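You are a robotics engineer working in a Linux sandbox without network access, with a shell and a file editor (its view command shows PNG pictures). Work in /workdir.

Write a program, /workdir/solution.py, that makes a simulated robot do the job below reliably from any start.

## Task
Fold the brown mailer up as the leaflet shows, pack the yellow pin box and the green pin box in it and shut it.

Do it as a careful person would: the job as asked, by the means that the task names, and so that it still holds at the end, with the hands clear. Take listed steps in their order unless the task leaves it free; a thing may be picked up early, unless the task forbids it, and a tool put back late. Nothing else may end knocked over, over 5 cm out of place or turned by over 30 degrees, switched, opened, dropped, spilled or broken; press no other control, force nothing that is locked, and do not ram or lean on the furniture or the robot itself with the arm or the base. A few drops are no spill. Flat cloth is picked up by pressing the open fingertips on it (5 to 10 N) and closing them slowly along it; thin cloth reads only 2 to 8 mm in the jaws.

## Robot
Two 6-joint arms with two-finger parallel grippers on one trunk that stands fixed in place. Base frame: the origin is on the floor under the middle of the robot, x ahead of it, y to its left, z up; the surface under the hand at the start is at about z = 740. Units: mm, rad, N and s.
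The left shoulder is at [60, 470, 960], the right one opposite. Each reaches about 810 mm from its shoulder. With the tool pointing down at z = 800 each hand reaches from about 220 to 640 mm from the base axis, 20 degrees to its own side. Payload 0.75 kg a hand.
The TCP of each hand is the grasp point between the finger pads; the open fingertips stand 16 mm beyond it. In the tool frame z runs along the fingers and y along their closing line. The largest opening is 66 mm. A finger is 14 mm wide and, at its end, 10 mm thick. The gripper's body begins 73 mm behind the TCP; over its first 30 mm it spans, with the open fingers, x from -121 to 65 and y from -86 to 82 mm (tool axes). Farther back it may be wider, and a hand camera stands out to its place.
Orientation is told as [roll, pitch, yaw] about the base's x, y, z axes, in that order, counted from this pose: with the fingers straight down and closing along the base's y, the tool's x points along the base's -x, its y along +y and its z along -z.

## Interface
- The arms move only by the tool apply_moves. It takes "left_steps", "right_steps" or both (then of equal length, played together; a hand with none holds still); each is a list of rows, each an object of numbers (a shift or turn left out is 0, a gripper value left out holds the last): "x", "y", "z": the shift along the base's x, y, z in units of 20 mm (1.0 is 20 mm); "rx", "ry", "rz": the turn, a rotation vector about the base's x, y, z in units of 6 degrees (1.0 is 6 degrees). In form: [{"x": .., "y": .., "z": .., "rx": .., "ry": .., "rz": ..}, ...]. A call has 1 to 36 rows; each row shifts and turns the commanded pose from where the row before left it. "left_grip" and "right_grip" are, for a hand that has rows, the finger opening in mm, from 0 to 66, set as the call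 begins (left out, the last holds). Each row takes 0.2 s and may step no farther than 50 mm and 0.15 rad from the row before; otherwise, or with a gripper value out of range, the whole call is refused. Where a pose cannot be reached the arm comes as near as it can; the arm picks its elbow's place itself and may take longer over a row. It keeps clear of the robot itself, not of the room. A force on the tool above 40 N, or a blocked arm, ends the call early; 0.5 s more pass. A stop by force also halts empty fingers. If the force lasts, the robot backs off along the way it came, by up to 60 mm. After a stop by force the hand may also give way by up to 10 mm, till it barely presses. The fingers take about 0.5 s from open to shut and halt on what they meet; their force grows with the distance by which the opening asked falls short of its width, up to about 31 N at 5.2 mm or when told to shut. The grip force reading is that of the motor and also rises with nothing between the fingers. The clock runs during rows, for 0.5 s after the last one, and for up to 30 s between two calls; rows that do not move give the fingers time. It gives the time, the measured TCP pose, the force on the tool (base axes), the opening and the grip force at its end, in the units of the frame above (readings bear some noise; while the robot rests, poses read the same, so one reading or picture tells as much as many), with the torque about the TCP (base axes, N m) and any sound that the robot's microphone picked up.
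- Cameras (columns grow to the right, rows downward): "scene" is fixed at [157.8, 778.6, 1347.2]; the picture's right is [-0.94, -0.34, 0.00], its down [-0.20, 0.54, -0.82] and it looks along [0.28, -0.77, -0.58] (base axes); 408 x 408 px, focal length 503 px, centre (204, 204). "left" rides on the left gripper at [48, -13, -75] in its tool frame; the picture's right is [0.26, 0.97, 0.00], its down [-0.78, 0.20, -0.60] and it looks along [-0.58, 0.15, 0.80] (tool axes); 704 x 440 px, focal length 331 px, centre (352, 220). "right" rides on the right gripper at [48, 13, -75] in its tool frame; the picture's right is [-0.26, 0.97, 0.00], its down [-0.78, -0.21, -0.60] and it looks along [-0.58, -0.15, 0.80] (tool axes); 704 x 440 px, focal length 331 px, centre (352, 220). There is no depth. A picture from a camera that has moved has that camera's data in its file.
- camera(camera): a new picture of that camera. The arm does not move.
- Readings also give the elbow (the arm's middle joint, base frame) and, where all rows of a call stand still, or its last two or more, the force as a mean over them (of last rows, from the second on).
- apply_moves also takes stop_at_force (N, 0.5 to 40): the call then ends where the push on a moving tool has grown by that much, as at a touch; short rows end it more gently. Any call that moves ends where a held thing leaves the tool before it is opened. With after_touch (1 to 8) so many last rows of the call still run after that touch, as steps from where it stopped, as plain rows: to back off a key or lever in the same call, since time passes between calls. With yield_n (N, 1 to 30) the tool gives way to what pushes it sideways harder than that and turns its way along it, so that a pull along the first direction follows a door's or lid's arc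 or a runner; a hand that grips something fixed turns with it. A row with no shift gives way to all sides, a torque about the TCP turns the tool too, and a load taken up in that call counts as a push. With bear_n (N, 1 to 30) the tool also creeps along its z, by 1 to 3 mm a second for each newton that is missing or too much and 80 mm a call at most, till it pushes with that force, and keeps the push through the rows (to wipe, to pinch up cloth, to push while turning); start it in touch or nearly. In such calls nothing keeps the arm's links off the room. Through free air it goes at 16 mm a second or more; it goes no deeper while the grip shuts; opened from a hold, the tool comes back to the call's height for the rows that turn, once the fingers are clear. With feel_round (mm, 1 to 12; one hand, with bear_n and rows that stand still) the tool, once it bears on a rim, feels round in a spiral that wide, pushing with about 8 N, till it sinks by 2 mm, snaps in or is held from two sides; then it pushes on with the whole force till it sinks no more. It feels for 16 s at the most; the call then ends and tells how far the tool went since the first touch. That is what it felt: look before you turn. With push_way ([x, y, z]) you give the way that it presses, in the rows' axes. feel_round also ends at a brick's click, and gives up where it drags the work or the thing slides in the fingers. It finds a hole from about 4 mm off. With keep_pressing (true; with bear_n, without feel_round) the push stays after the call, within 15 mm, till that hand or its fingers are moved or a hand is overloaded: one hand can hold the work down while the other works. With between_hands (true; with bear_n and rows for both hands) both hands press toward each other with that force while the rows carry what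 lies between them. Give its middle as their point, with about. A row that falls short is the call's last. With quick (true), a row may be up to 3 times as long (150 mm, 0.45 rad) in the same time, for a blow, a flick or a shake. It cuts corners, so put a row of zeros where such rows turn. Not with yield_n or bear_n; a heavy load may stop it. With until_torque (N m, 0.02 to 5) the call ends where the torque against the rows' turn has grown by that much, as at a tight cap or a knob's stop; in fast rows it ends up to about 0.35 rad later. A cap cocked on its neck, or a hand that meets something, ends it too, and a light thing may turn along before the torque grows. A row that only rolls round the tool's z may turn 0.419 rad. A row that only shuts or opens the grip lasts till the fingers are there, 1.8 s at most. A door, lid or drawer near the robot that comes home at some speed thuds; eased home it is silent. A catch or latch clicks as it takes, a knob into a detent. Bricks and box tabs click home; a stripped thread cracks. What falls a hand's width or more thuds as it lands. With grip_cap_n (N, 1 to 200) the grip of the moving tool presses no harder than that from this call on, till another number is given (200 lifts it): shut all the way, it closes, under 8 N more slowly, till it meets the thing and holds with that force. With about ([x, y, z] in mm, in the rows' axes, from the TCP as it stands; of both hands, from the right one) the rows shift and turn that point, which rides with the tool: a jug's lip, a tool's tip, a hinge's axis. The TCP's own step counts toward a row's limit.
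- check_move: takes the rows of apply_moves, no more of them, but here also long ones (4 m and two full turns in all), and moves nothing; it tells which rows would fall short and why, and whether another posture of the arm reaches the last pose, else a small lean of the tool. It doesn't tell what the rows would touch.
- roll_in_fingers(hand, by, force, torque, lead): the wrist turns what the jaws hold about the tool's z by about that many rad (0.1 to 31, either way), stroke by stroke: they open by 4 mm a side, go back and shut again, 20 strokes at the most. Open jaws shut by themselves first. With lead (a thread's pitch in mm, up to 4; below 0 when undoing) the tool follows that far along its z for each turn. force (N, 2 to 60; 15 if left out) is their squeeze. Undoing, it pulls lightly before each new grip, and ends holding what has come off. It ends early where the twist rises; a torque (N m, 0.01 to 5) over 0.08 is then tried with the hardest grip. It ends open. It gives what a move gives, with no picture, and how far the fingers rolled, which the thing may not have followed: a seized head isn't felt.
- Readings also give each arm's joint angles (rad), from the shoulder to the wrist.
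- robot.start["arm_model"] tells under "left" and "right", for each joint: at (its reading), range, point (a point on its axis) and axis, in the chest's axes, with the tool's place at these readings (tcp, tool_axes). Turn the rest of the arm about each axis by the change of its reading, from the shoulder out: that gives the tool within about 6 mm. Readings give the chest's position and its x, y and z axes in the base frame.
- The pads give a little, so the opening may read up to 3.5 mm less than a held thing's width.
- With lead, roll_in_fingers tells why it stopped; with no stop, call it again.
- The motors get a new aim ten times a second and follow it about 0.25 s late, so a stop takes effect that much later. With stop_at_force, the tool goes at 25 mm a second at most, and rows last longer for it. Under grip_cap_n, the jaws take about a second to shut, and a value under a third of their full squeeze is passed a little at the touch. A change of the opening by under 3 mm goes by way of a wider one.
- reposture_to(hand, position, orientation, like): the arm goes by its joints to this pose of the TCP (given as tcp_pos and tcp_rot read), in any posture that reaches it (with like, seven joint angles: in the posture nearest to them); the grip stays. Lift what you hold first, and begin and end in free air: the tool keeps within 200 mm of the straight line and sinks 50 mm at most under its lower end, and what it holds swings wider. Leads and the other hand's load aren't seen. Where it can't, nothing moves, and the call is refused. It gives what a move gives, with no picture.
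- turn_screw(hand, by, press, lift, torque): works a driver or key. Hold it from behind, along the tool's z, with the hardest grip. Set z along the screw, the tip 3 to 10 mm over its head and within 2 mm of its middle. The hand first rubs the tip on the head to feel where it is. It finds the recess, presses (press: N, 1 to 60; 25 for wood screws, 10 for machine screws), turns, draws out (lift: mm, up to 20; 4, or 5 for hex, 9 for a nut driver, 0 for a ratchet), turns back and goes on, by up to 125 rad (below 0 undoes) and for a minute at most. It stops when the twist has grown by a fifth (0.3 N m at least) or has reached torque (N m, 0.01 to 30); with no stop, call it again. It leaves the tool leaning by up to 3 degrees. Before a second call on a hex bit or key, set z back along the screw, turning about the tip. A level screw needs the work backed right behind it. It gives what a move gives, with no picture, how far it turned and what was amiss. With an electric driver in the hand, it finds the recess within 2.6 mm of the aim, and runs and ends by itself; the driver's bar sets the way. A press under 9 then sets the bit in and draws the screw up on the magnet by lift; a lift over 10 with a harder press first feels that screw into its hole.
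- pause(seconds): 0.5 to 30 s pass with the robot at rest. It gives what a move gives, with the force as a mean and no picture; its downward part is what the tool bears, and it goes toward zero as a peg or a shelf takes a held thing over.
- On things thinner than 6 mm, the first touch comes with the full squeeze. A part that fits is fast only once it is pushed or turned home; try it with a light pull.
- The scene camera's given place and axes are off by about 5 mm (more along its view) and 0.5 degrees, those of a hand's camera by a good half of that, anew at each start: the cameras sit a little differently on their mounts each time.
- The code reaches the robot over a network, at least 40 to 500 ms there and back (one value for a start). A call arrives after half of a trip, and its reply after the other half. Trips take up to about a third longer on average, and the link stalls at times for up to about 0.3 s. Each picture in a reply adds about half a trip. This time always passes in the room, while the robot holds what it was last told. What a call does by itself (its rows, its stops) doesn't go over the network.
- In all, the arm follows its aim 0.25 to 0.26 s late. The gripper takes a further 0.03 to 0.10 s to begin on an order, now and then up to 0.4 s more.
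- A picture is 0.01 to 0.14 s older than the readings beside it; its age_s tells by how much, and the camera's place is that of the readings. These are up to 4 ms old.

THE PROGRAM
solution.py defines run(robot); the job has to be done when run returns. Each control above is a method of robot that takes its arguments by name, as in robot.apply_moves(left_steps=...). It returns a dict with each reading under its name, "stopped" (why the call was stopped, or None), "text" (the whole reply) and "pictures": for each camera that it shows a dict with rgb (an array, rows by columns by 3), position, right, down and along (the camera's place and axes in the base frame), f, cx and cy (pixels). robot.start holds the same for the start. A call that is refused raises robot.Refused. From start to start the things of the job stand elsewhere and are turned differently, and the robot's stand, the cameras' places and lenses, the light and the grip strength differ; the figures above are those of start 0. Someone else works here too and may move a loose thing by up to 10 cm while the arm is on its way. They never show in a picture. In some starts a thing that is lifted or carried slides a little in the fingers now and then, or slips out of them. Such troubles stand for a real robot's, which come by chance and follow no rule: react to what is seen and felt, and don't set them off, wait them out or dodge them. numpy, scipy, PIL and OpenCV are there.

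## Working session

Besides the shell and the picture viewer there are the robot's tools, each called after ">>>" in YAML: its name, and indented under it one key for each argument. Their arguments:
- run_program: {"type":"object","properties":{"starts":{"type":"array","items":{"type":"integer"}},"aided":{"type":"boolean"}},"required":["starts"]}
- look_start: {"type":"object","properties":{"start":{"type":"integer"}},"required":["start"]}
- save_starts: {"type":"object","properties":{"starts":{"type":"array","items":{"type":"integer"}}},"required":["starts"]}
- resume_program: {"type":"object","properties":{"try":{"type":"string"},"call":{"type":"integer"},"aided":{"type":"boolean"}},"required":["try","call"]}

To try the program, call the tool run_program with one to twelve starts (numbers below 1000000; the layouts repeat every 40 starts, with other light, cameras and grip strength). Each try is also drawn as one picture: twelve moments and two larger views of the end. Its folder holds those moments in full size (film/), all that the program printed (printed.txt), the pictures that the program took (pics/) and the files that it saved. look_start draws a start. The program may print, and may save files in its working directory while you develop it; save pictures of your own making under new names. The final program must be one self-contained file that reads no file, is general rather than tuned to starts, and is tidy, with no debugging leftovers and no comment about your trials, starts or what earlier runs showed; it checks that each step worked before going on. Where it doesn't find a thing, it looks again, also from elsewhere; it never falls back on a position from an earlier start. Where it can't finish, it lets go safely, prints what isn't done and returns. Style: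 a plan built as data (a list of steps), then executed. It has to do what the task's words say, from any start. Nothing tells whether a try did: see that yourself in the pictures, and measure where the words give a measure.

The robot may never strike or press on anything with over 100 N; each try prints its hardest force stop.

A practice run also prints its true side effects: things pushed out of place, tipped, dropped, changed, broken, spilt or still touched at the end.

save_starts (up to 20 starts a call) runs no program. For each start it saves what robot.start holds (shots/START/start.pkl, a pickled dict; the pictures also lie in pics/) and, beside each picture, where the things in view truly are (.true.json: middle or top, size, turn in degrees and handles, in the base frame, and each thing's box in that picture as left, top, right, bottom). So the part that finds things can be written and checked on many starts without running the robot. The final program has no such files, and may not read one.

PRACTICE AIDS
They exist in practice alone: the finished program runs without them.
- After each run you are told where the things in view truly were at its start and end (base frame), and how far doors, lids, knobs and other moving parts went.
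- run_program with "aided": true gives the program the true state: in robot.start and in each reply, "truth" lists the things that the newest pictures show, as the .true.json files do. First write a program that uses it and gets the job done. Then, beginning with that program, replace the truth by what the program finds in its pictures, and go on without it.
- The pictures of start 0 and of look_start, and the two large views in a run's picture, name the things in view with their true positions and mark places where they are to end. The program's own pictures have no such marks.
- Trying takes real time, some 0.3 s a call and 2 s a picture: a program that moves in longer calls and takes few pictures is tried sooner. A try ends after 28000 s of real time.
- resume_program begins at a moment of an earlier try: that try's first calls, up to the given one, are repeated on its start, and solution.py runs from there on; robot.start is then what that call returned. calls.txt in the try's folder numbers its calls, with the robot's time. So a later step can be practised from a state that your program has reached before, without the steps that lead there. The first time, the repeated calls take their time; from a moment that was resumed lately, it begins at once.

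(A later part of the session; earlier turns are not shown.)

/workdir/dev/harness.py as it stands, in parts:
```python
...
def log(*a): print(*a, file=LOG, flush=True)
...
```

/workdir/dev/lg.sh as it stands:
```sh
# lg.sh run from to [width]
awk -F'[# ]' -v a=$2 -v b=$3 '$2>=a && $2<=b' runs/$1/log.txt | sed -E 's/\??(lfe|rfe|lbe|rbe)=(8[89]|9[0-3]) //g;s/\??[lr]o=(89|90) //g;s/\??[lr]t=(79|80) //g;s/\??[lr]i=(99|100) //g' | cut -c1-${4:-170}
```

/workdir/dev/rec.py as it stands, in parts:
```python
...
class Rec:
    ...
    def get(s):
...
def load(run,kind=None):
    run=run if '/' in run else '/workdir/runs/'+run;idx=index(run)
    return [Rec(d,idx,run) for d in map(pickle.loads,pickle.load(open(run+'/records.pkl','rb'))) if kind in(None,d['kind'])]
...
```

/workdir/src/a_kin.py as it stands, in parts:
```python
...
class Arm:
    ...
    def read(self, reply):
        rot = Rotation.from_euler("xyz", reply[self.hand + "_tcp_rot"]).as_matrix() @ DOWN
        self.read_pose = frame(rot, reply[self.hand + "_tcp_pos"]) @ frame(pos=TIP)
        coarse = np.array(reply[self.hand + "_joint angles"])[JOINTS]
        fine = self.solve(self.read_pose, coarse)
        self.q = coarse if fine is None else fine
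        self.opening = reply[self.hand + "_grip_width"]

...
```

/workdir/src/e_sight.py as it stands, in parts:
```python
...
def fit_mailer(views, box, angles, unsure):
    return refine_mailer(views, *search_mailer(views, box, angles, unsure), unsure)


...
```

```bash
cd /workdir && for d in runs/06[678]_start*; do echo -n "$d: "; grep -E "let_front_go|tuck_lid_in|press_lid" $d/log.txt | grep -oE "\bF=[0-9]+" | tr '\n' ' ' | sed 's/F=//g'; echo; done
```

```text
runs/066_start10: 89 89 89 89 90 90 90 90 90 90 90 90 90 90 90 90 90 90 90 90 90 90 90 90 90 90 90 90 88 87 87 87 87 87 87 87 
runs/066_start12: 90 90 90 90 90 90 90 90 90 90 90 90 90 90 90 90 90 90 90 90 90 90 90 90 90 89 89 89 89 89 89 89 
runs/066_start13: 83 83 83 83 90 90 90 90 90 90 90 90 84 84 90 90 90 90 90 90 90 90 90 90 90 90 90 89 89 89 89 89 89 89 89 
runs/066_start15: 88 88 88 88 90 90 90 90 90 90 90 90 90 90 90 90 90 90 90 90 90 90 90 90 90 90 89 89 89 89 89 89 89 
runs/066_start16: 88 88 88 88 90 90 90 90 90 90 89 89 90 90 90 90 90 90 90 90 90 90 90 90 89 89 89 89 89 89 89 
runs/066_start2: 89 89 89 89 90 90 90 90 90 90 90 90 90 90 90 90 90 90 90 90 90 90 90 90 90 90 89 89 89 89 89 89 89 89 89 
runs/066_start48: 90 90 90 90 90 90 90 90 90 90 90 90 90 90 90 90 90 90 90 90 90 90 90 90 90 90 90 89 89 89 89 89 89 89 
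runs/066_start9: 88 88 88 88 90 90 90 90 90 90 90 90 90 90 90 90 90 90 90 90 90 90 90 90 90 90 90 89 89 89 89 89 89 89 
runs/067_start14: 89 89 89 89 91 91 91 91 91 91 91 91 91 91 91 91 89 89 89 89 89 89 89 89 89 89 89 89 89 89 89 89 89 89 89 
runs/067_start54: 88 88 89 89 89 89 90 90 90 90 90 90 90 90 91 91 90 90 90 90 90 90 90 90 90 90 89 89 89 89 89 89 
runs/068_start17: 88 88 88 88 90 90 89 89 89 89 89 89 89 89 90 90 90 90 90 90 90 90 90 90 90 89 89 89 89 89 89 89 
runs/068_start18: 86 86 86 86 90 90 90 90 90 90 90 90 90 90 84 84 84 84 84 84 84 84 84 84 84 84 84 84 84 84 84 
runs/068_start19: 85 85 85 85 90 90 90 90 90 90 90 90 90 90 90 90 90 90 90 90 90 90 90 90 90 90 90 89 89 89 89 89 89 89 89 89 
runs/068_start20: 86 86 86 86 90 90 90 90 90 90 90 90 90 90 90 90 90 90 90 90 90 90 90 90 90 90 90 89 89 89 89 89 89 89 
runs/068_start21: 88 88 88 88 90 90 90 90 90 90 90 90 90 90 90 90 90 90 90 90 90 90 90 90 90 90 90 89 89 89 89 89 89 89 89 
runs/068_start23: 89 89 89 89 90 90 90 90 90 90 90 90 90 90 90 90 90 90 90 90 90 90 90 90 90 90 89 89 89 89 89 89 89 
runs/068_start25: 89 89 89 89 90 90 90 90 90 90 90 90 90 90 90 90 90 90 90 90 90 90 90 90 90 90 89 89 89 89 89 89 89 89 
runs/068_start26: 89 89 89 89 91 91 91 91 90 90 90 90 90 90 90 90 90 90 90 90 90 90 90 90 90 90 90 89 89 89 89 89 89 
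runs/068_start27: 89 89 89 89 90 90 90 90 90 90 90 90 90 90 90 90 90 90 90 90 90 90 
runs/068_start28: 87 87 87 87 90 90 90 90 90 90 90 90 90 90 90 90 90 90 90 90 90 90 90 90 90 90 89 89 89 89 89 89 89 
```

```bash
cd /workdir && grep -n "fold_side_wall\|nudge" runs/068_start27/log.txt | head -60 | sed -E 's/\??(lfe|rfe|lbe|rbe)=(8[89]|9[0-3]) //g' | cut -c1-200
```

```text
207:#222 nudge_back_wall:1380 R(100,-108,111) e(0,0,-2) F(-14,-8,5) w0 | F=89 B=86 rw=-4 M=(410,-11,742)/-3/0
208:#223 nudge_back_wall:1381 R(52,-107,114) e(2,-1,1) F(16,7,-7) w0 | F=90 B=93 L=2 rw=5 M=(409,-11,742)/-3/1
209:#224 nudge_back_wall:1382 R(74,-113,112) e(-1,-1,-1) F(-14,-7,5) w0 | F=90 B=90 L=2 rw=-3 M=(409,-12,742)/-3/0
210:#225 nudge_back_wall:1383 R(22,-192,113) e(2,3,-0) F(13,5,-8) w0 | F=90 B=90 rw=-3 M=(410,-12,742)/-3/0
211:#226 fold_side_wall:1400 R(-21,-239,49) e(1,1,-1) F(3,2,5) w0 | F=90 B=90 ?rw=-3 M=(410,-12,742)/-3/0
212:#227 fold_side_wall:1403 L(-52,53,47) e(1,0,2) F(12,-12,-10) w3 R(-23,-231,12) e(-1,-1,0) F(-6,-4,7) w0 | F=88 B=89 lo=4 ?rw=-3 M=(410,-9,756)/-4/7
213:#228 fold_side_wall:1404 R(-22,-186,46) e(1,-3,0) F(-1,-3,-10) w0 | F=88 B=89 lo=4 ro=10 rt=6 ri=5 ?rw=-3 M=(410,-7,756)/-3/7
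214:#229 fold_side_wall:1405 L(-51,48,40) e(3,1,2) F(-10,10,5) w3 | F=89 B=89 ro=26 rt=8 ri=7 ?rw=-3 M=(411,-10,743)/-3/1
215:#230 fold_side_wall:1406 R(-21,-122,85) e(1,0,-0) F(-9,-14,1) w0 | F=92 B=89 ro=76 rt=6 ri=5 rw=-4 M=(411,-10,744)/-4/3
216:#231 fold_side_wall:1407 R(-20,-104,77) e(2,-4,-1) F(-9,-17,2) w55 | F=93 B=88 ro=90 rt=36 ri=13 rw=-4 M=(411,-9,744)/-3/3
217:#232 fold_side_wall:1408 R(-21,-87,46) e(1,1,4) F(-9,-14,5) w56 | F=92 B=88 ro=90 rt=68 ri=43 rw=-4 M=(411,-9,742)/-3/1
218:#233 fold_side_wall:1409 R(-22,-82,17) e(0,0,3) F(-11,-20,7) w37 | F=90 B=88 ro=90 rt=99 ri=50 rw=-4 M=(411,-10,742)/-3/0
219:#234 fold_side_wall:1411 R(-18,-91,18) e(4,-3,2) F(13,11,-6) w10 | F=90 B=88 ro=90 rt=69 ri=111 rw=-4 M=(414,-8,742)/-3/0
220:#235 fold_side_wall:1412 R(-18,-91,18) e(4,-3,2) F(13,12,-5) w10 | F=90 B=88 ro=90 rt=69 ri=111 rw=-4 M=(414,-8,742)/-3/0
221:#236 fold_side_wall:1413 R(-19,-90,18) e(3,-1,2) F(13,15,-6) w9 | F=90 B=88 ro=90 rt=67 ri=113 rw=-4 M=(413,-8,742)/-3/0
222:#237 fold_side_wall:1414 R(-20,-90,18) e(2,-1,2) F(13,14,-6) w9 | F=90 B=88 ro=90 rt=67 ri=113 rw=-4 M=(413,-9,742)/-3/0
223:#238 fold_side_wall:1418 R(-20,-91,18) e(2,-1,0) F(10,8,0) w9 | F=90 B=88 ro=90 rt=67 ri=113 rw=-4 M=(413,-9,742)/-3/0
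224:#239 fold_side_wall:1418 R(-20,-91,16) e(2,-1,-0) F(6,2,10) w9 | F=90 B=88 ro=90 rt=79 ri=101 rw=-4 M=(413,-9,741)/-3/0
226:#240 fold_side_wall:1418 R(-21,-91,13) e(1,-1,-1) F(-7,-17,9) w9 | F=90 B=88 ro=90 rt=80 ri=100 rw=-4 M=(413,-9,741)/-3/0
227:#241 fold_side_wall:1419 R(-27,-91,6) e(-5,-1,-9) F(-8,-13,3) w26 | F=90 B=88 ro=90 rt=80 ri=99 rw=-4 M=(413,-9,742)/-3/0
228:#242 fold_side_wall:1420 R(-24,-148,110) e(-2,2,-0) F(12,13,-4) w26 | F=90 B=88 ro=90 rt=80 ri=99 rw=-4 M=(413,-10,742)/-3/0
238:#252 nudge_back_wall:1380 L(99,108,112) e(-1,0,-1) F(-18,8,4) w0 | F=90 B=88 ro=90 rt=80 ri=99 rw=-4 M=(410,-9,742)/-3/0
239:#253 nudge_back_wall:1381 L(53,107,114) e(3,1,1) F(19,-7,-7) w0 | F=90 B=91 L=3 ro=90 rt=80 ri=99 lw=6 rw=-4 M=(410,-8,742)/-3/0
240:#254 nudge_back_wall:1382 L(74,112,113) e(-1,0,0) F(-19,7,4) w0 | F=90 B=91 ro=90 rt=80 ri=99 rw=-4 M=(410,-8,742)/-3/0
241:#255 nudge_back_wall:1383 L(20,195,112) e(0,0,-1) F(15,-5,-8) w0 | F=90 B=91 ro=90 rt=80 ri=99 rw=-4 M=(410,-8,742)/-3/0
242:#256 fold_side_wall:1400 L(-24,239,51) e(-2,-1,1) F(5,-3,5) w0 | F=90 B=91 ro=90 rt=80 ri=99 rw=-4 M=(410,-8,742)/-3/0
243:#257 fold_side_wall:1403 L(-25,231,11) e(-3,1,-1) F(-11,4,8) w0 R(-50,-53,44) e(1,-1,-1) F(10,12,-9) w3 | F=90 B=91 ro=90 rt=80 ri=99 rw=-4 M=(411,-12,753)/-3/7
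244:#258 fold_side_wall:1404 L(-22,185,44) e(0,2,-2) F(-3,3,-9) w0 | F=90 B=91 lo=9 lt=5 li=4 ro=90 rt=80 ri=99 rw=-4 M=(412,-13,754)/-3/7
245:#259 fold_side_wall:1405 R(-49,-47,38) e(2,0,0) F(-8,-11,6) w3 | F=90 B=91 lo=24 lt=8 li=7 ro=90 rt=80 ri=99 ?rw=-4 M=(412,-10,743)/-4/0
246:#260 fold_side_wall:1406 L(-12,136,82) e(10,14,-3) F(-12,24,3) w0 | F=91 ?B=91 lo=64 lt=8 li=6 ro=90 rt=80 ri=99 lw=2 ?rw=-4 M=(412,-10,742)/-3/1
247:#261 fold_side_wall:1407 L(-17,102,78) e(5,2,-0) F(-13,16,1) w56 | F=91 ?B=91 lo=90 lt=37 li=13 ro=90 rt=80 ri=99 lw=6 ?rw=-4 M=(411,-10,742)/-3/1
248:#262 fold_side_wall:1408 L(-19,86,46) e(3,-2,4) F(-12,16,6) w56 | F=91 ?B=91 lo=90 lt=83 li=28 ro=90 rt=80 ri=99 lw=6 ?rw=-4 M=(411,-10,741)/-3/0
249:#263 fold_side_wall:1409 L(-20,81,18) e(2,-1,4) F(-15,19,6) w37 | F=91 B=83 lbe=94 lo=90 lt=88 li=62 ro=90 rt=80 ri=99 ?lw=6 ?rw=-4 M=(410,-9,742)/-3/0
250:#264 fold_side_wall:1411 L(-18,90,18) e(4,2,2) F(16,-14,-5) w14 | F=91 ?B=83 lo=90 lt=68 li=107 ro=90 rt=80 ri=99 lw=6 ?rw=-4 M=(411,-10,742)/-3/0
251:#265 fold_side_wall:1412 L(-17,91,18) e(5,3,2) F(6,-2,-6) w10 | F=91 ?B=83 lo=90 lt=69 li=111 ro=90 rt=80 ri=99 lw=6 ?rw=-4 M=(412,-10,742)/-3/0
252:#266 fold_side_wall:1413 L(-19,91,18) e(3,1,2) F(17,-16,-6) w8 | F=91 ?B=83 lo=90 lt=66 li=114 ro=90 rt=80 ri=99 lw=6 ?rw=-4 M=(411,-9,742)/-3/0
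253:#267 fold_side_wall:1414 L(-20,91,18) e(2,1,2) F(15,-15,-7) w9 | F=91 ?B=83 lo=90 lt=66 li=114 ro=90 rt=80 ri=99 lw=6 ?rw=-4 M=(410,-9,742)/-3/0
254:#268 fold_side_wall:1418 L(-21,92,18) e(1,2,-0) F(3,1,-1) w9 | F=91 ?B=83 lo=90 lt=66 li=114 ro=90 rt=80 ri=99 lw=6 ?rw=-4 M=(410,-8,742)/-2/0
255:#269 fold_side_wall:1418 L(-22,92,16) e(0,2,-0) F(-7,10,9) w10 | F=90 ?B=83 lo=90 lt=74 li=106 ro=90 rt=80 ri=99 lw=6 ?rw=-4 M=(410,-8,741)/-2/0
256:#270 fold_side_wall:1418 L(-22,92,14) e(0,2,-0) F(-5,8,11) w10 | F=90 ?B=83 lo=90 lt=75 li=105 ro=90 rt=80 ri=99 lw=6 ?rw=-4 M=(410,-8,741)/-2/0
257:#271 fold_side_wall:1418 L(-22,92,9) e(0,2,-4) F(-9,14,9) w10 | F=90 B=83 lo=90 lt=78 li=102 ro=90 rt=80 ri=99 ?lw=6 ?rw=-4 M=(410,-8,741)/-2/0
258:#272 fold_side_wall:1418 L(-22,92,8) e(0,2,-4) F(9,-5,4) w10 | F=90 B=83 lo=90 lt=79 li=101 ro=90 rt=80 ri=99 ?lw=6 ?rw=-4 M=(410,-8,741)/-2/0
259:#273 fold_side_wall:1418 L(-23,92,7) e(-1,3,-3) F(9,-8,6) w10 | F=90 B=83 lo=90 lt=79 li=101 ro=90 rt=80 ri=99 ?lw=6 ?rw=-4 M=(410,-8,741)/-2/0
260:#274 fold_side_wall:1419 L(-26,91,6) e(-4,1,-4) F(5,-5,3) w26 | F=90 B=83 lo=90 lt=78 li=101 ro=90 rt=80 ri=99 ?lw=6 ?rw=-4 M=(410,-8,742)/-3/0
261:#275 fold_side_wall:1420 L(-23,149,110) e(-1,-1,-0) F(16,-12,-4) w26 | F=90 B=83 lo=90 lt=78 li=101 ro=90 rt=80 ri=99 lw=6 ?rw=-4 M=(411,-9,742)/-3/0
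279:#295 nudge_back_wall:1380 L(99,108,112) e(-1,0,-1) F(-17,10,5) w0 | F=90 B=83 ?lo=90 lt=78 ?li=101 ro=90 rt=80 ri=99 lw=6 ?rw=-4 M=(407,-18,742)/0/0
280:#296 nudge_back_wall:1381 L(52,107,114) e(2,1,1) F(17,-8,-8) w0 | F=90 ?B=83 L=3 lo=90 lt=78 li=101 ro=90 rt=80 ri=99 lw=12 ?rw=-4 M=(406,-18,742)/1/0
281:#297 nudge_back_wall:1382 L(74,113,113) e(-1,1,-0) F(-16,8,3) w0 | F=90 B=91 ?L=3 lo=90 lt=78 li=101 ro=90 rt=80 ri=99 lw=9 ?rw=-4 M=(406,-18,742)/0/0
282:#298 nudge_back_wall:1383 L(21,197,114) e(1,2,1) F(15,-5,-9) w0 | F=90 B=91 lo=90 lt=78 ?li=101 ro=90 rt=80 ri=99 lw=9 rw=-4 M=(407,-17,742)/0/0
283:#299 fold_side_wall:1400 L(-24,239,50) e(-2,-1,0) F(4,-2,5) w0 | F=90 B=91 ?lo=90 lt=78 li=101 ro=90 rt=80 ri=99 ?lw=9 rw=-4 M=(407,-17,742)/0/0
284:#300 fold_side_wall:1403 L(-23,229,12) e(-1,-1,-0) F(-10,6,8) w0 R(-51,-53,45) e(0,-1,-1) F(11,11,-11) w3 | F=90 B=91 ?lo=90 lt=78 li=101 ro=90 rt=80 ri=99 ?lw=9 rw=-4 M=(407,-23,754)/0/7
285:#301 fold_side_wall:1404 L(-20,181,45) e(2,-2,-1) F(3,-1,-9) w0 | F=90 B=91 lo=90 lt=78 li=101 ro=90 rt=80 ri=99 ?lw=9 ?rw=-4 M=(406,-23,754)/0/7
286:#302 fold_side_wall:1405 R(-51,-46,38) e(0,0,-0) F(-9,-10,7) w3 | F=90 B=91 lo=90 lt=78 li=101 ro=90 rt=80 ri=99 ?lw=9 ?rw=-4 M=(406,-20,742)/0/0
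287:#303 fold_side_wall:1406 L(-22,122,86) e(0,0,1) F(-13,14,1) w0 | F=90 ?B=91 lo=90 lt=78 li=101 ro=90 rt=80 ri=99 lw=9 ?rw=-4 M=(407,-19,742)/0/0
288:#304 fold_side_wall:1407 L(-21,100,78) e(1,0,0) F(-12,15,1) w56 | F=90 ?B=91 lo=90 lt=78 li=101 ro=90 rt=80 ri=99 lw=9 ?rw=-4 M=(407,-18,742)/0/0
289:#305 fold_side_wall:1408 L(-21,88,41) e(1,0,-1) F(-13,17,3) w56 | F=90 ?B=91 lo=90 lt=78 li=101 ro=90 rt=80 ri=99 lw=8 ?rw=-4 M=(407,-18,742)/0/0
290:#306 fold_side_wall:1409 L(-20,84,15) e(2,2,1) F(-14,23,6) w37 | F=90 ?B=91 lo=90 lt=77 li=102 ro=90 rt=80 ri=99 lw=8 ?rw=-4 M=(407,-18,741)/0/0
291:#307 fold_side_wall:1411 L(-15,91,17) e(7,3,1) F(17,-16,-9) w10 | F=90 ?B=91 lo=90 lt=72 li=108 ro=90 rt=80 ri=99 lw=8 ?rw=-4 M=(411,-21,742)/0/1
292:#308 fold_side_wall:1412 L(-15,91,18) e(7,3,2) F(15,-14,-8) w10 | F=90 ?B=91 lo=90 lt=72 li=108 ro=90 rt=80 ri=99 lw=8 ?rw=-4 M=(411,-21,743)/0/1
293:#309 fold_side_wall:1413 L(-16,91,17) e(6,1,1) F(16,-16,-7) w9 | F=90 ?B=91 lo=90 lt=69 li=111 ro=90 rt=80 ri=99 lw=8 ?rw=-4 M=(410,-20,742)/0/0
```

```bash
cd /workdir && grep -n "HEARD" runs/068_start27/log.txt; for d in runs/06[678]_start*; do echo "$d: $(grep -B1 -A1 HEARD $d/log.txt | grep -A1 HEARD | grep -v '^--' | sed -E 's/ \|.*(B=[0-9]+).*(lo=.*)M=.*/ \1 \2/; s/\??(lfe|rfe|lbe|rbe)=[0-9]+ //g' | cut -c1-120)"; done | head -120
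```

```text
225:#240 HEARD click
runs/066_start10: #217 HEARD click
#217 fold_side_wall:1365 R(-22,-90,13) e(0,-1,-0) F(-7,-7,11) w9 | F=90 B=88 ro=90 rt=80 ri=100 ?lw=-5 rw=2 M=(398,-17,7
#256 HEARD click
#256 fold_side_wall:1365 L(-21,91,15) e(1,1,-1) F(-11,17,10) w9 B=91 lo=90 lt=80 li=100 ro=90 rt=80 ri=99 lw=-4 ?rw=2 
runs/066_start12: #220 HEARD click
#220 fold_side_wall:1365 R(-22,-91,16) e(0,-1,-1) F(-3,-7,12) w10 | F=90 B=88 ro=90 rt=80 ri=101 ?lw=-6 rw=2 M=(405,-17,
#250 HEARD click
#250 fold_side_wall:1365 L(-21,91,15) e(1,2,-1) F(4,-2,12) w10 B=91 lo=90 lt=80 li=100 ro=90 rt=79 ri=100 lw=-7 ?rw=2 
runs/066_start13: #241 HEARD click
#241 fold_side_wall:1365 R(-21,-91,17) e(1,-2,-0) F(-7,-11,11) w9 | F=90 B=87 ro=90 rt=80 ri=100 ?lw=-4 rw=3 M=(399,-25,
#282 HEARD click
#282 fold_side_wall:1365 L(-23,91,10) e(-1,1,-1) F(-9,15,10) w10 B=91 lo=90 lt=80 li=101 ro=90 rt=80 ri=99 lw=-3 ?rw=3 
runs/066_start15: #221 HEARD click
#221 fold_side_wall:1365 R(-20,-92,16) e(2,-2,-0) F(-6,-12,11) w10 | F=90 B=87 ro=90 rt=80 ri=101 rw=-3 M=(413,-22,741)/
#254 HEARD click
#254 fold_side_wall:1365 L(-22,91,9) e(0,1,-3) F(-5,11,10) w10 B=83 lo=90 lt=80 li=100 ro=90 rt=79 ri=100 ?lw=6 ?rw=-3 
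runs/066_start16: #231 HEARD click
#231 fold_side_wall:1365 R(-22,-91,15) e(0,-2,-1) F(-1,-5,11) w9 | F=90 B=86 ro=90 rt=80 ri=100 ?lw=-4 rw=2 M=(400,-23,7
#262 HEARD click
#262 fold_side_wall:1365 L(-24,89,13) e(-2,-1,-1) F(-6,5,10) w9 B=91 lo=90 lt=80 li=100 ro=90 rt=80 ri=100 lw=-3 ?rw=2 
runs/066_start2: #249 HEARD click
#249 fold_side_wall:1365 R(-21,-92,15) e(1,-2,-1) F(-10,-15,11) w9 | F=90 B=88 ?L=-4 ro=90 rt=80 ri=100 ?lw=-7 M=(402,-1
#276 HEARD click
#276 fold_side_wall:1365 L(-17,95,17) e(5,5,-1) F(3,6,12) w10 B=88 lo=90 lt=80 li=100 ro=90 rt=80 ri=100 lw=-7 
runs/066_start48: #225 HEARD click
#225 fold_side_wall:1365 R(-22,-92,13) e(0,-2,-2) F(-7,-12,10) w10 | F=90 B=88 ro=90 rt=80 ri=100 rw=-2 M=(406,-28,741)/
#254 HEARD click
#254 fold_side_wall:1365 L(-23,90,15) e(-1,0,-1) F(-9,11,11) w9 B=91 lo=90 lt=80 li=101 ro=90 rt=79 ri=100 ?rw=-2 
runs/066_start9: #216 HEARD click
#216 fold_side_wall:1365 R(-20,-91,17) e(2,-1,1) F(-3,-7,12) w10 | F=90 B=88 ?L=2 ro=90 rt=80 ri=101 M=(403,-24,741)/-2/
#248 HEARD click
#248 fold_side_wall:1365 L(-20,93,11) e(2,3,-2) F(-4,11,11) w10 B=83 lo=90 lt=80 li=100 ro=90 rt=79 ri=100 lw=7 
runs/067_start14: #236 HEARD click
#236 fold_side_wall:1413 R(-23,-90,10) e(-1,0,-3) F(-7,-12,10) w10 | F=90 B=84 ro=90 rt=81 ri=100 M=(410,43,741)/-3/0
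#299 HEARD click
#299 fold_side_wall:1413 L(-20,93,15) e(2,3,-0) F(6,1,11) w10 B=91 lo=90 lt=80 li=100 ro=90 rt=80 ri=99 
runs/067_start54: #242 HEARD click
#242 fold_side_wall:1413 R(-19,-91,19) e(3,-1,-0) F(10,7,12) w9 | F=90 B=88 ro=90 rt=80 ri=101 rw=-4 M=(406,48,741)/-1/0
#272 HEARD click
#272 fold_side_wall:1413 L(-19,93,16) e(3,4,0) F(0,8,13) w9 B=91 lo=90 lt=80 li=101 ro=90 rt=79 ri=100 ?rw=-4 
runs/068_start17: #227 HEARD click
#227 fold_side_wall:1418 R(-22,-90,14) e(0,0,-1) F(-5,-7,9) w9 | F=90 B=88 ro=90 rt=80 ri=100 ?lw=-6 rw=2 M=(404,-16,741
#257 HEARD click
#257 fold_side_wall:1418 L(-22,91,11) e(0,2,-2) F(4,-2,10) w10 B=91 lo=90 lt=81 li=100 ro=90 rt=80 ri=99 lw=-6 ?rw=2 
runs/068_start18: #231 HEARD click
#231 fold_side_wall:1418 R(-21,-92,16) e(1,-2,-1) F(-8,-11,11) w9 | F=90 B=87 ro=90 rt=79 ri=101 rw=4 M=(419,-23,742)/1/
#260 HEARD click
#260 fold_side_wall:1418 L(-22,92,18) e(0,3,-0) F(-1,6,11) w9 B=91 lo=90 lt=80 li=101 ro=90 rt=79 ri=100 ?rw=4 
runs/068_start19: #250 HEARD click
#250 fold_side_wall:1418 R(-21,-92,15) e(1,-2,-0) F(-3,-9,11) w10 | F=90 B=88 ro=90 rt=80 ri=100 ?lw=-5 M=(410,-23,741)/
#283 HEARD click
#283 fold_side_wall:1418 L(-22,92,8) e(0,3,-4) F(3,0,10) w9 B=84 lo=90 lt=80 li=100 ro=90 rt=80 ri=99 
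runs/068_start20: #237 HEARD click
#237 fold_side_wall:1418 R(-21,-91,15) e(1,-2,0) F(-4,-9,12) w9 | F=90 B=88 ro=90 rt=80 ri=101 ?lw=-4 M=(417,-23,741)/0/
#263 HEARD click
#263 fold_side_wall:1418 L(-20,92,17) e(2,2,-1) F(1,4,12) w9 B=88 lo=90 lt=80 li=100 ro=90 rt=79 ri=100 lw=-4 
runs/068_start21: #210 HEARD click
#210 fold_side_wall:1418 R(-21,-92,16) e(1,-2,-0) F(-4,-6,11) w9 | F=90 B=88 ro=90 rt=80 ri=101 ?lw=-4 M=(400,-23,741)/2
#244 HEARD click
#244 fold_side_wall:1418 L(-23,93,5) e(-1,3,-5) F(-6,14,10) w10 B=83 lo=90 lt=80 li=100 ro=90 rt=79 ri=100 ?lw=6 
runs/068_start23: #207 HEARD click
#207 fold_side_wall:1418 R(-22,-91,13) e(0,-1,-1) F(-9,-11,10) w10 | F=90 B=89 ro=90 rt=81 ri=100 ?lw=-7 rw=4 M=(406,-17
#232 HEARD click
#232 fold_side_wall:1418 L(-21,91,15) e(1,1,-1) F(-5,11,9) w9 B=89 lo=90 lt=80 li=100 ro=90 rt=80 ri=99 lw=-7 ?rw=4 
runs/068_start25: #233 HEARD click
#233 fold_side_wall:1418 R(-22,-92,17) e(0,-2,1) F(-10,-13,13) w9 | F=90 B=88 ro=90 rt=80 ri=101 ?lw=-5 rw=-3 M=(411,-24
#261 HEARD click
#261 fold_side_wall:1418 L(-19,94,16) e(3,4,-1) F(10,-6,9) w9 B=88 lo=90 lt=80 li=100 ro=90 rt=79 ri=100 lw=-5 ?rw=-3 
runs/068_start26: #230 HEARD click
#230 fold_side_wall:1418 R(-22,-91,14) e(0,-1,-1) F(-10,-15,11) w9 | F=91 B=89 ro=90 rt=81 ri=100 ?lw=-6 rw=3 M=(396,-22
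#265 HEARD click
#265 fold_side_wall:1418 L(-18,93,18) e(4,4,-1) F(1,6,10) w9 B=89 lo=90 lt=80 li=100 ro=90 rt=80 ri=99 lw=-6 ?rw=3 
runs/068_start27: #240 HEARD click
#240 fold_side_wall:1418 R(-21,-91,13) e(1,-1,-1) F(-7,-17,9) w9 | F=90 B=88 ro=90 rt=80 ri=100 rw=-4 M=(413,-9,741)/-3/
runs/068_start28: #233 HEARD click
#233 fold_side_wall:1418 R(-21,-91,16) e(1,-1,1) F(5,0,13) w9 | F=90 B=87 ?L=2 ro=90 rt=80 ri=100 M=(402,-24,741)/0/0
#263 HEARD click
#263 fold_side_wall:1418 L(-22,90,16) e(0,0,1) F(-9,14,12) w10 B=91 lo=90 lt=80 li=100 ro=90 rt=80 ri=100 lw=-2 
```

```bash
cd /workdir && cat > dev/sw.py <<'E'
import glob,re,sys
for d in sorted(glob.glob('runs/0[5-9]*_start*')):
    try: L=open(d+'/log.txt').read().split('\n')
    except: continue
    out=[];i=0
    cur=None
    for k,l in enumerate(L):
        m=re.match(r'#(\d+) (\w+):',l)
        if 'HEARD click' in l and cur is not None: cur['click']=len(cur['rows'])
        if not m: continue
        B=re.search(r'\bB=(\d+)',l);B=int(B[1]) if B else None
        if m[2]=='hold_front': pre=B;nud=False;cur=None
        if m[2]=='nudge_back_wall': nud=True
        if m[2]=='fold_side_wall':
            if cur is None: cur=dict(pre=pre,nud=nud,rows=[],click=None);out.append(cur)
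            cur['rows'].append(l)
    s=''
    for c in out:
        r=c['rows']
        if len(r)<9: s+=' | short';continue
        h=r[0].split()[2][0]
        g=lambda l,n:(re.search(r'\b'+n+r'=(-?\d+)',l) or [0,'0'])[1]
        s+=' | %s pre%s%s B%s o%s t%s B%s c%s'%(h,c['pre'],'N' if c['nud'] else ' ',g(r[0],'B'),g(r[4],h.lower()+'o'),g(r[7],h.lower()+'t'),g(r[-1],'B'),c['click'])
    if s: print(d[5:],s)
E
python dev/sw.py
```

```text
060_start22  | R pre84N B90 o73 t99 B89 c13 | L pre89  B89 o72 t99 B89 c13
060_start38  | R pre85N B85 o75 t99 B86 c13 | L pre86N B91 o65 t90 B84 c16
061_start11  | R pre87N B90 o74 t99 B88 c14 | L pre88N B91 o74 t99 B91 c14
061_start22  | R pre86N B89 o75 t99 B87 c14 | L pre87N B91 o74 t99 B91 c13
061_start24  | R pre86N B88 o73 t99 B87 c14 | L pre87N B91 o76 t99 B91 c18
061_start5  | R pre86N B89 o74 t99 B87 c14 | L pre87N B91 o76 t99 B91 c13
063_start43  | R pre85N B89 o76 t99 B87 c13 | L pre87N B91 o75 t99 B91 c14
063_start45  | R pre85N B89 o73 t99 B88 c15 | L pre88N B91 o75 t99 B91 c14
063_start51  | R pre86N B90 o73 t99 B88 c13 | L pre88N B91 o77 t100 B91 c14
063_start62  | R pre84N B89 o74 t99 B88 c14 | L pre88N B91 o64 t90 B84 c14
063_start69  | R pre84N B88 o74 t99 B86 c14 | L pre86N B91 o77 t100 B91 c14
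064_start40  | R pre82N B90 o74 t99 B88 c15 | L pre88  B88 o76 t99 B88 c14
064_start41  | R pre86N B89 o73 t99 B88 c14 | L pre88  B88 o77 t99 B88 c13
064_start44  | R pre82N B87 o74 t99 B86 c13 | L pre86N B91 o76 t99 B91 c13
064_start46  | R pre87N B90 o73 t99 B89 c13 | L pre89  B89 o77 t99 B89 c14
064_start47  | R pre86N B89 o74 t99 B88 c14 | L pre88  B88 o78 t99 B88 c15
066_start10  | R pre86N B89 o73 t98 B88 c14 | L pre88N B91 o75 t99 B91 c13
066_start12  | R pre87N B89 o74 t99 B88 c13 | L pre88N B91 o75 t99 B91 c14
066_start13  | R pre82N B88 o74 t99 B87 c13 | L pre87N B91 o75 t99 B91 c14
066_start15  | R pre85N B89 o74 t99 B87 c13 | L pre87N B91 o64 t88 B83 c16
066_start16  | R pre85N B88 o74 t98 B86 c14 | L pre86N B91 o69 t99 B91 c15
066_start2  | R pre86N B90 o74 t99 B88 c13 | L pre88  B88 o78 t99 B88 c14
066_start48  | R pre87N B90 o75 t99 B88 c14 | L pre88N B91 o72 t99 B91 c13
066_start9  | R pre85N B89 o74 t99 B88 c14 | L pre88N B91 o64 t89 B83 c15
067_start14  | R pre82N B84 o74 t93 B84 c14 | L pre84N B91 o0 t0 B91 cNone | L pre91  B91 o75 t99 B91 c14
067_start54  | R pre86N B89 o75 t99 B88 c13 | L pre88N B91 o76 t99 B91 c14
068_start17  | R pre85N B89 o73 t99 B88 c14 | L pre88N B91 o75 t99 B91 c14
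068_start18  | R pre85N B89 o75 t99 B87 c13 | L pre87N B91 o75 t99 B91 c13
068_start19  | R pre85N B89 o75 t99 B88 c14 | L pre88N B91 o64 t90 B84 c16
068_start20  | R pre86N B90 o74 t99 B88 c14 | L pre88  B88 o75 t99 B88 c14
068_start21  | R pre86N B89 o75 t99 B88 c13 | L pre88N B91 o64 t88 B83 c17
068_start23  | R pre87N B91 o74 t99 B89 c14 | L pre89  B89 o75 t99 B89 c13
068_start25  | R pre86N B89 o74 t99 B88 c14 | L pre88  B88 o77 t99 B88 c14
068_start26  | R pre87N B90 o73 t99 B89 c14 | L pre89  B89 o77 t99 B89 c13
068_start27  | R pre86N B90 o76 t99 B88 c14 | L pre88N B91 o64 t88 B83 cNone | L pre83N B91 o90 t77 B91 cNone | L pre91  B91 o90 t77 B91 cNone | L pre91  B91 o90 t78 B91 cNone | L pre91  B91 o90 t77 B91 cNone | L pre90  B90 o90 t76 B90 cNone
068_start28  | R pre83N B88 o74 t99 B87 c14 | L pre87N B91 o74 t99 B91 c14
```

```bash
cd /workdir && cat dev/rec.py; cat dev/pre.py; sed -n 1,60p dev/evalm.py
```

```text
# exec(open('dev/rec.py').read()) -> load(run) gives records with real View objects
import sys,pickle,glob,zlib,time,os,json
exec(compile(''.join(open(f).read() for f in sorted(glob.glob('/workdir/src/*.py'))),'/tmp/plain.py','exec'))
open('/tmp/plain.py','w').write(''.join(open(f).read() for f in sorted(glob.glob('/workdir/src/*.py'))))
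np.set_printoptions(precision=1,suppress=True,linewidth=200)
_h=open('/workdir/dev/harness.py').read()
exec(_h[_h.index('SHORT ='):_h.index('def caller')]);exec(_h[_h.index('def fmt'):_h.index('JOB = None')])
def index(run):
    f=run+'/index.pkl'
    if not os.path.exists(f):
        pickle.dump({zlib.crc32(np.ascontiguousarray(cv2.imread(p)[...,::-1]).tobytes()):p for p in sorted(glob.glob(run+'/pics/*.png'))},open(f,'wb'))
    return pickle.load(open(f,'rb'))
CASTS={}
def _take(self,rgb):
    self.rgb=rgb;red,green,blue=cv2.split(cv2.GaussianBlur(rgb.astype(np.float32),(0,0),0.7)+4)
    self.light,self.warm=(red+green+blue)/3-4,red-blue;self.tint=np.dstack([np.log(red/blue),np.log(green/np.sqrt(red*blue))])
View.take=_take
class Rec:
    def __init__(s,d,idx,run): s.__dict__.update(d);s.idx=idx;s.states=d['views'];del s.views;s.run=run
    def get(s):
        arms={}
        for h,d in s.arms.items(): a=arms[h]=Arm.__new__(Arm);a.__dict__.update(d)
        out=[]
        for d in s.states:
            v=View.__new__(View);v.__dict__.update(d);v.file=s.idx[d['sum']];v.arm=arms.get(d['hand'])
            v.name=d.get('name',d['hand']);v.casts=d.get('casts') or CASTS.setdefault(s.run,{})
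            v.take(np.ascontiguousarray(cv2.imread(v.file)[...,::-1]));out.append(v)
        return out
    @property
    def tbox(s): return s.shift@true_box(s)
    @property
    def tang(s): return {**s.angles,**true_angles(s)}
def load(run,kind=None):
    run=run if '/' in run else '/workdir/runs/'+run;idx=index(run)
    return [Rec(d,idx,run) for d in map(pickle.loads,pickle.load(open(run+'/records.pkl','rb'))) if kind in(None,d['kind'])]
def draw(v,box,angles,col=(0,255,0),im=None):
    im=v.rgb[...,::-1].copy() if im is None else im;C=inverse(v.pose)@box
    for n,c in PANELS.items():
        P=apply(C@panel_pose(n,angles),np.c_[c,np.full(len(c),1.5)])
        if P[:,2].min()>5: cv2.polylines(im,[np.round(v.project(P)*16).astype(np.int32)],True,col,1,cv2.LINE_AA,4)
    return im
def sheet(ims,cols,out='/workdir/dev/s.png',sc=1,labels=None):
    ims=[cv2.resize(i[::-1,::-1] if i.shape[1]==704 else i,None,fx=sc,fy=sc,interpolation=cv2.INTER_AREA) for i in ims]
    H=max(i.shape[0] for i in ims);W=max(i.shape[1] for i in ims);S=np.zeros((-(-len(ims)//cols)*H,cols*W,3),np.uint8)
    for k,i in enumerate(ims):
        if i.ndim==2: i=np.dstack([i]*3)
        i=i.copy()
        if labels: cv2.putText(i,str(labels[k]),(4,14),0,.5,(0,255,255),1)
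        S[k//cols*H:k//cols*H+i.shape[0],k%cols*W:k%cols*W+i.shape[1]]=i
    cv2.imwrite(out,S)
def shot(S):
    st=pickle.load(open(f'/workdir/shots/{S}/start.pkl','rb'));arms={h:Arm(st,h) for h in HANDS}
    T={t['name']:t for c in('scene','left','right') for t in json.load(open(f'/workdir/shots/{S}/pics/000_{c}.true.json'))['things']}
    m=T['brown mailer'];box=frame(rot_z((m['yaw']+180)%180-90),[*m['centre'][:2],740])
    pins={n:frame(rot_z(T[n+' pin box']['yaw']),[*T[n+' pin box']['centre'][:2],740]) for n in('yellow','green')}
    return st,arms,T,box,pins
import sys,pickle,glob
sys.path.insert(0,'dev');import shape
exec(''.join(open(f).read() for f in sorted(glob.glob('src/*.py'))))
np.set_printoptions(precision=2,suppress=True,linewidth=200)
st=pickle.load(open('shots/38/start.pkl','rb'));A={h:Arm(st,h) for h in HANDS}
ang=shape.ang
def clear(*a,**k): return shape.clear(globals(),*a,**k)
def chain(h,box,poses,seed=None):
    """follow poses (mailer frame) from home; list of joint vectors or None"""
    a=A[h];q=a.home.copy() if seed is None else seed;last=a.forward(q)[0];out=[]
    for T in poses:
        g=gap(last,box@T);n=int(max(np.linalg.norm(g[:3])/30,np.linalg.norm(g[3:])/.12))+1;r=q
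        for s in np.arange(1,n+1)/n:
            r2=a.solve(moved(last,g*s),r)
            if r2 is None or abs(r2-r).max()>.7: r=None;break
            r=r2
        out.append(r)
        if r is not None: q,last=r,box@T
    return out
def margin(h,q):
    if q is None: return 'X'
    m=np.minimum(q-Arm.LOWER,Arm.UPPER-q);j=m.argmin();return 'j%d:%.2f'%(j,m[j])
def BOX(x,y,hd=0): return frame(rot_z(hd),(x,y,740))
def mind(h,T,w,angles,names):
    P=np.vstack([apply(T,shape.fingers(w)),apply(T,shape.body(h))]);G=globals()
    return {k:shape.panel_dist(G,P,shape.LONG[k],angles).min() for k in names}
def tablegap(h,T): return apply(T,shape.body(h))[:,2].min()
# evalm.py RUN... : refit all mailer records, starting from what the program believed
exec(open('dev/rec.py').read())
for run in [a for a in sys.argv[1:] if a[0]!='-']:
    for r in load(run,'survey')[:1]: learn_casts(r.get(),r.box)
    E=[]
    for r in load(run,'mailer'):
        V=r.get();t=time.time();b,a,q=fit_mailer(V,*getattr(r,'prior',(r.box,r.angles)),r.unsure);t=time.time()-t
        e=gap(r.tbox,b);e0=gap(r.tbox,r.box);ta=r.tang;E.append([*e[:2],np.degrees(e[5]),q,t])
        bad=' '.join('%s%s:%.0f/%.0f'%('' if 'brown mailer '+k in r.fresh else '?',SHORT[k],a[k],ta[k]) for k in ta if abs(a[k]-ta[k])>(3.5 if k.endswith(('t wall','k wall')) else 7))
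        if bad or abs(e[:2]).max()>4 or abs(e[5])>.04 or q<.7 or '-a' in sys.argv: print(r.n,len(V),'from',fmt([*e0[:2],np.degrees(e0[5])]),'to',fmt(E[-1][:3],1),'q%.2f'%q,bad)
    E=np.array(E);print(run,'mean',E.mean(0).round(2),'sd',E.std(0).round(2))
```

```bash
cd /workdir && cat > dev/t_fw.py <<'E'
exec(open('dev/rec.py').read())
for run in sorted(glob.glob('runs/06[78]_start*')):
    R=[r for r in load(run,'mailer') if len(r.states)==2]
    s=''
    for r in R:
        ta=r.tang
        if ta['left lid wing']>90 and ta['right lid wing']>90:
            b,a,q=fit_mailer(r.get(),*r.prior,r.unsure)
            s+=' | L%.0f F%.1f/%.1f B%.1f/%.1f'%(ta['lid'],a['front wall'],ta['front wall'],a['back wall'],ta['back wall'])
    print(run[5:],s)
E
python dev/t_fw.py
```

```text
067_start14  | L-0 F89.2/88.8 B88.8/87.4 | L88 F89.0/88.8 B91.8/91.4 | L90 F89.4/88.9 B92.0/91.4 | L90 F89.4/88.9 B91.9/91.4
067_start54  | L0 F90.8/90.1 B87.9/87.1 | L88 F90.0/89.1 B91.6/91.4 | L91 F89.7/89.0 B91.9/91.4 | L91 F89.7/89.0 B91.9/91.4
068_start17  | L0 F89.8/90.4 B87.7/86.1 | L90 F89.5/89.0 B91.5/91.4 | L90 F89.9/89.0 B91.4/91.4 | L90 F89.9/89.0 B91.3/91.4
068_start18  | L-1 F84.1/84.4 B88.8/88.2 | L91 F83.8/84.4 B92.8/91.4 | L91 F83.9/84.4 B92.9/91.4 | L91 F83.9/84.4 B93.0/91.4
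068_start19  | L-0 F90.0/90.3 B87.3/86.4 | L88 F89.1/89.0 B93.1/91.4 | L90 F88.9/89.0 B93.5/91.4 | L90 F88.9/89.0 B93.7/91.4
068_start20  | L0 F91.1/90.0 B85.6/85.9 | L91 F89.8/88.9 B90.9/91.4 | L91 F89.8/88.9 B91.4/91.4 | L91 F89.7/88.9 B91.5/91.4
068_start21  | L0 F89.1/89.8 B88.8/87.5 | L91 F88.8/89.0 B93.1/91.4 | L91 F88.7/88.9 B93.6/91.4 | L91 F88.7/88.9 B93.8/91.4
068_start23  | L-1 F89.7/89.9 B85.7/84.6 | L88 F89.2/89.1 B91.9/91.4 | L90 F89.1/89.0 B92.9/91.4 | L90 F89.0/89.0 B93.3/91.4
068_start25  | L0 F91.9/90.0 B85.7/86.9 | L88 F90.7/89.0 B90.8/91.4 | L90 F90.0/89.0 B92.4/91.4 | L90 F89.3/89.0 B93.4/91.4
068_start26  | L0 F90.1/90.1 B85.4/83.8 | L91 F89.3/89.0 B92.3/91.4 | L91 F89.4/89.0 B93.2/91.4 | L91 F89.1/89.0 B93.7/91.4
068_start27 
068_start28  | L-1 F88.8/89.8 B89.1/86.9 | L87 F89.1/89.1 B93.3/91.4 | L90 F88.7/89.0 B93.6/91.4 | L90 F88.7/89.0 B93.8/91.4
```

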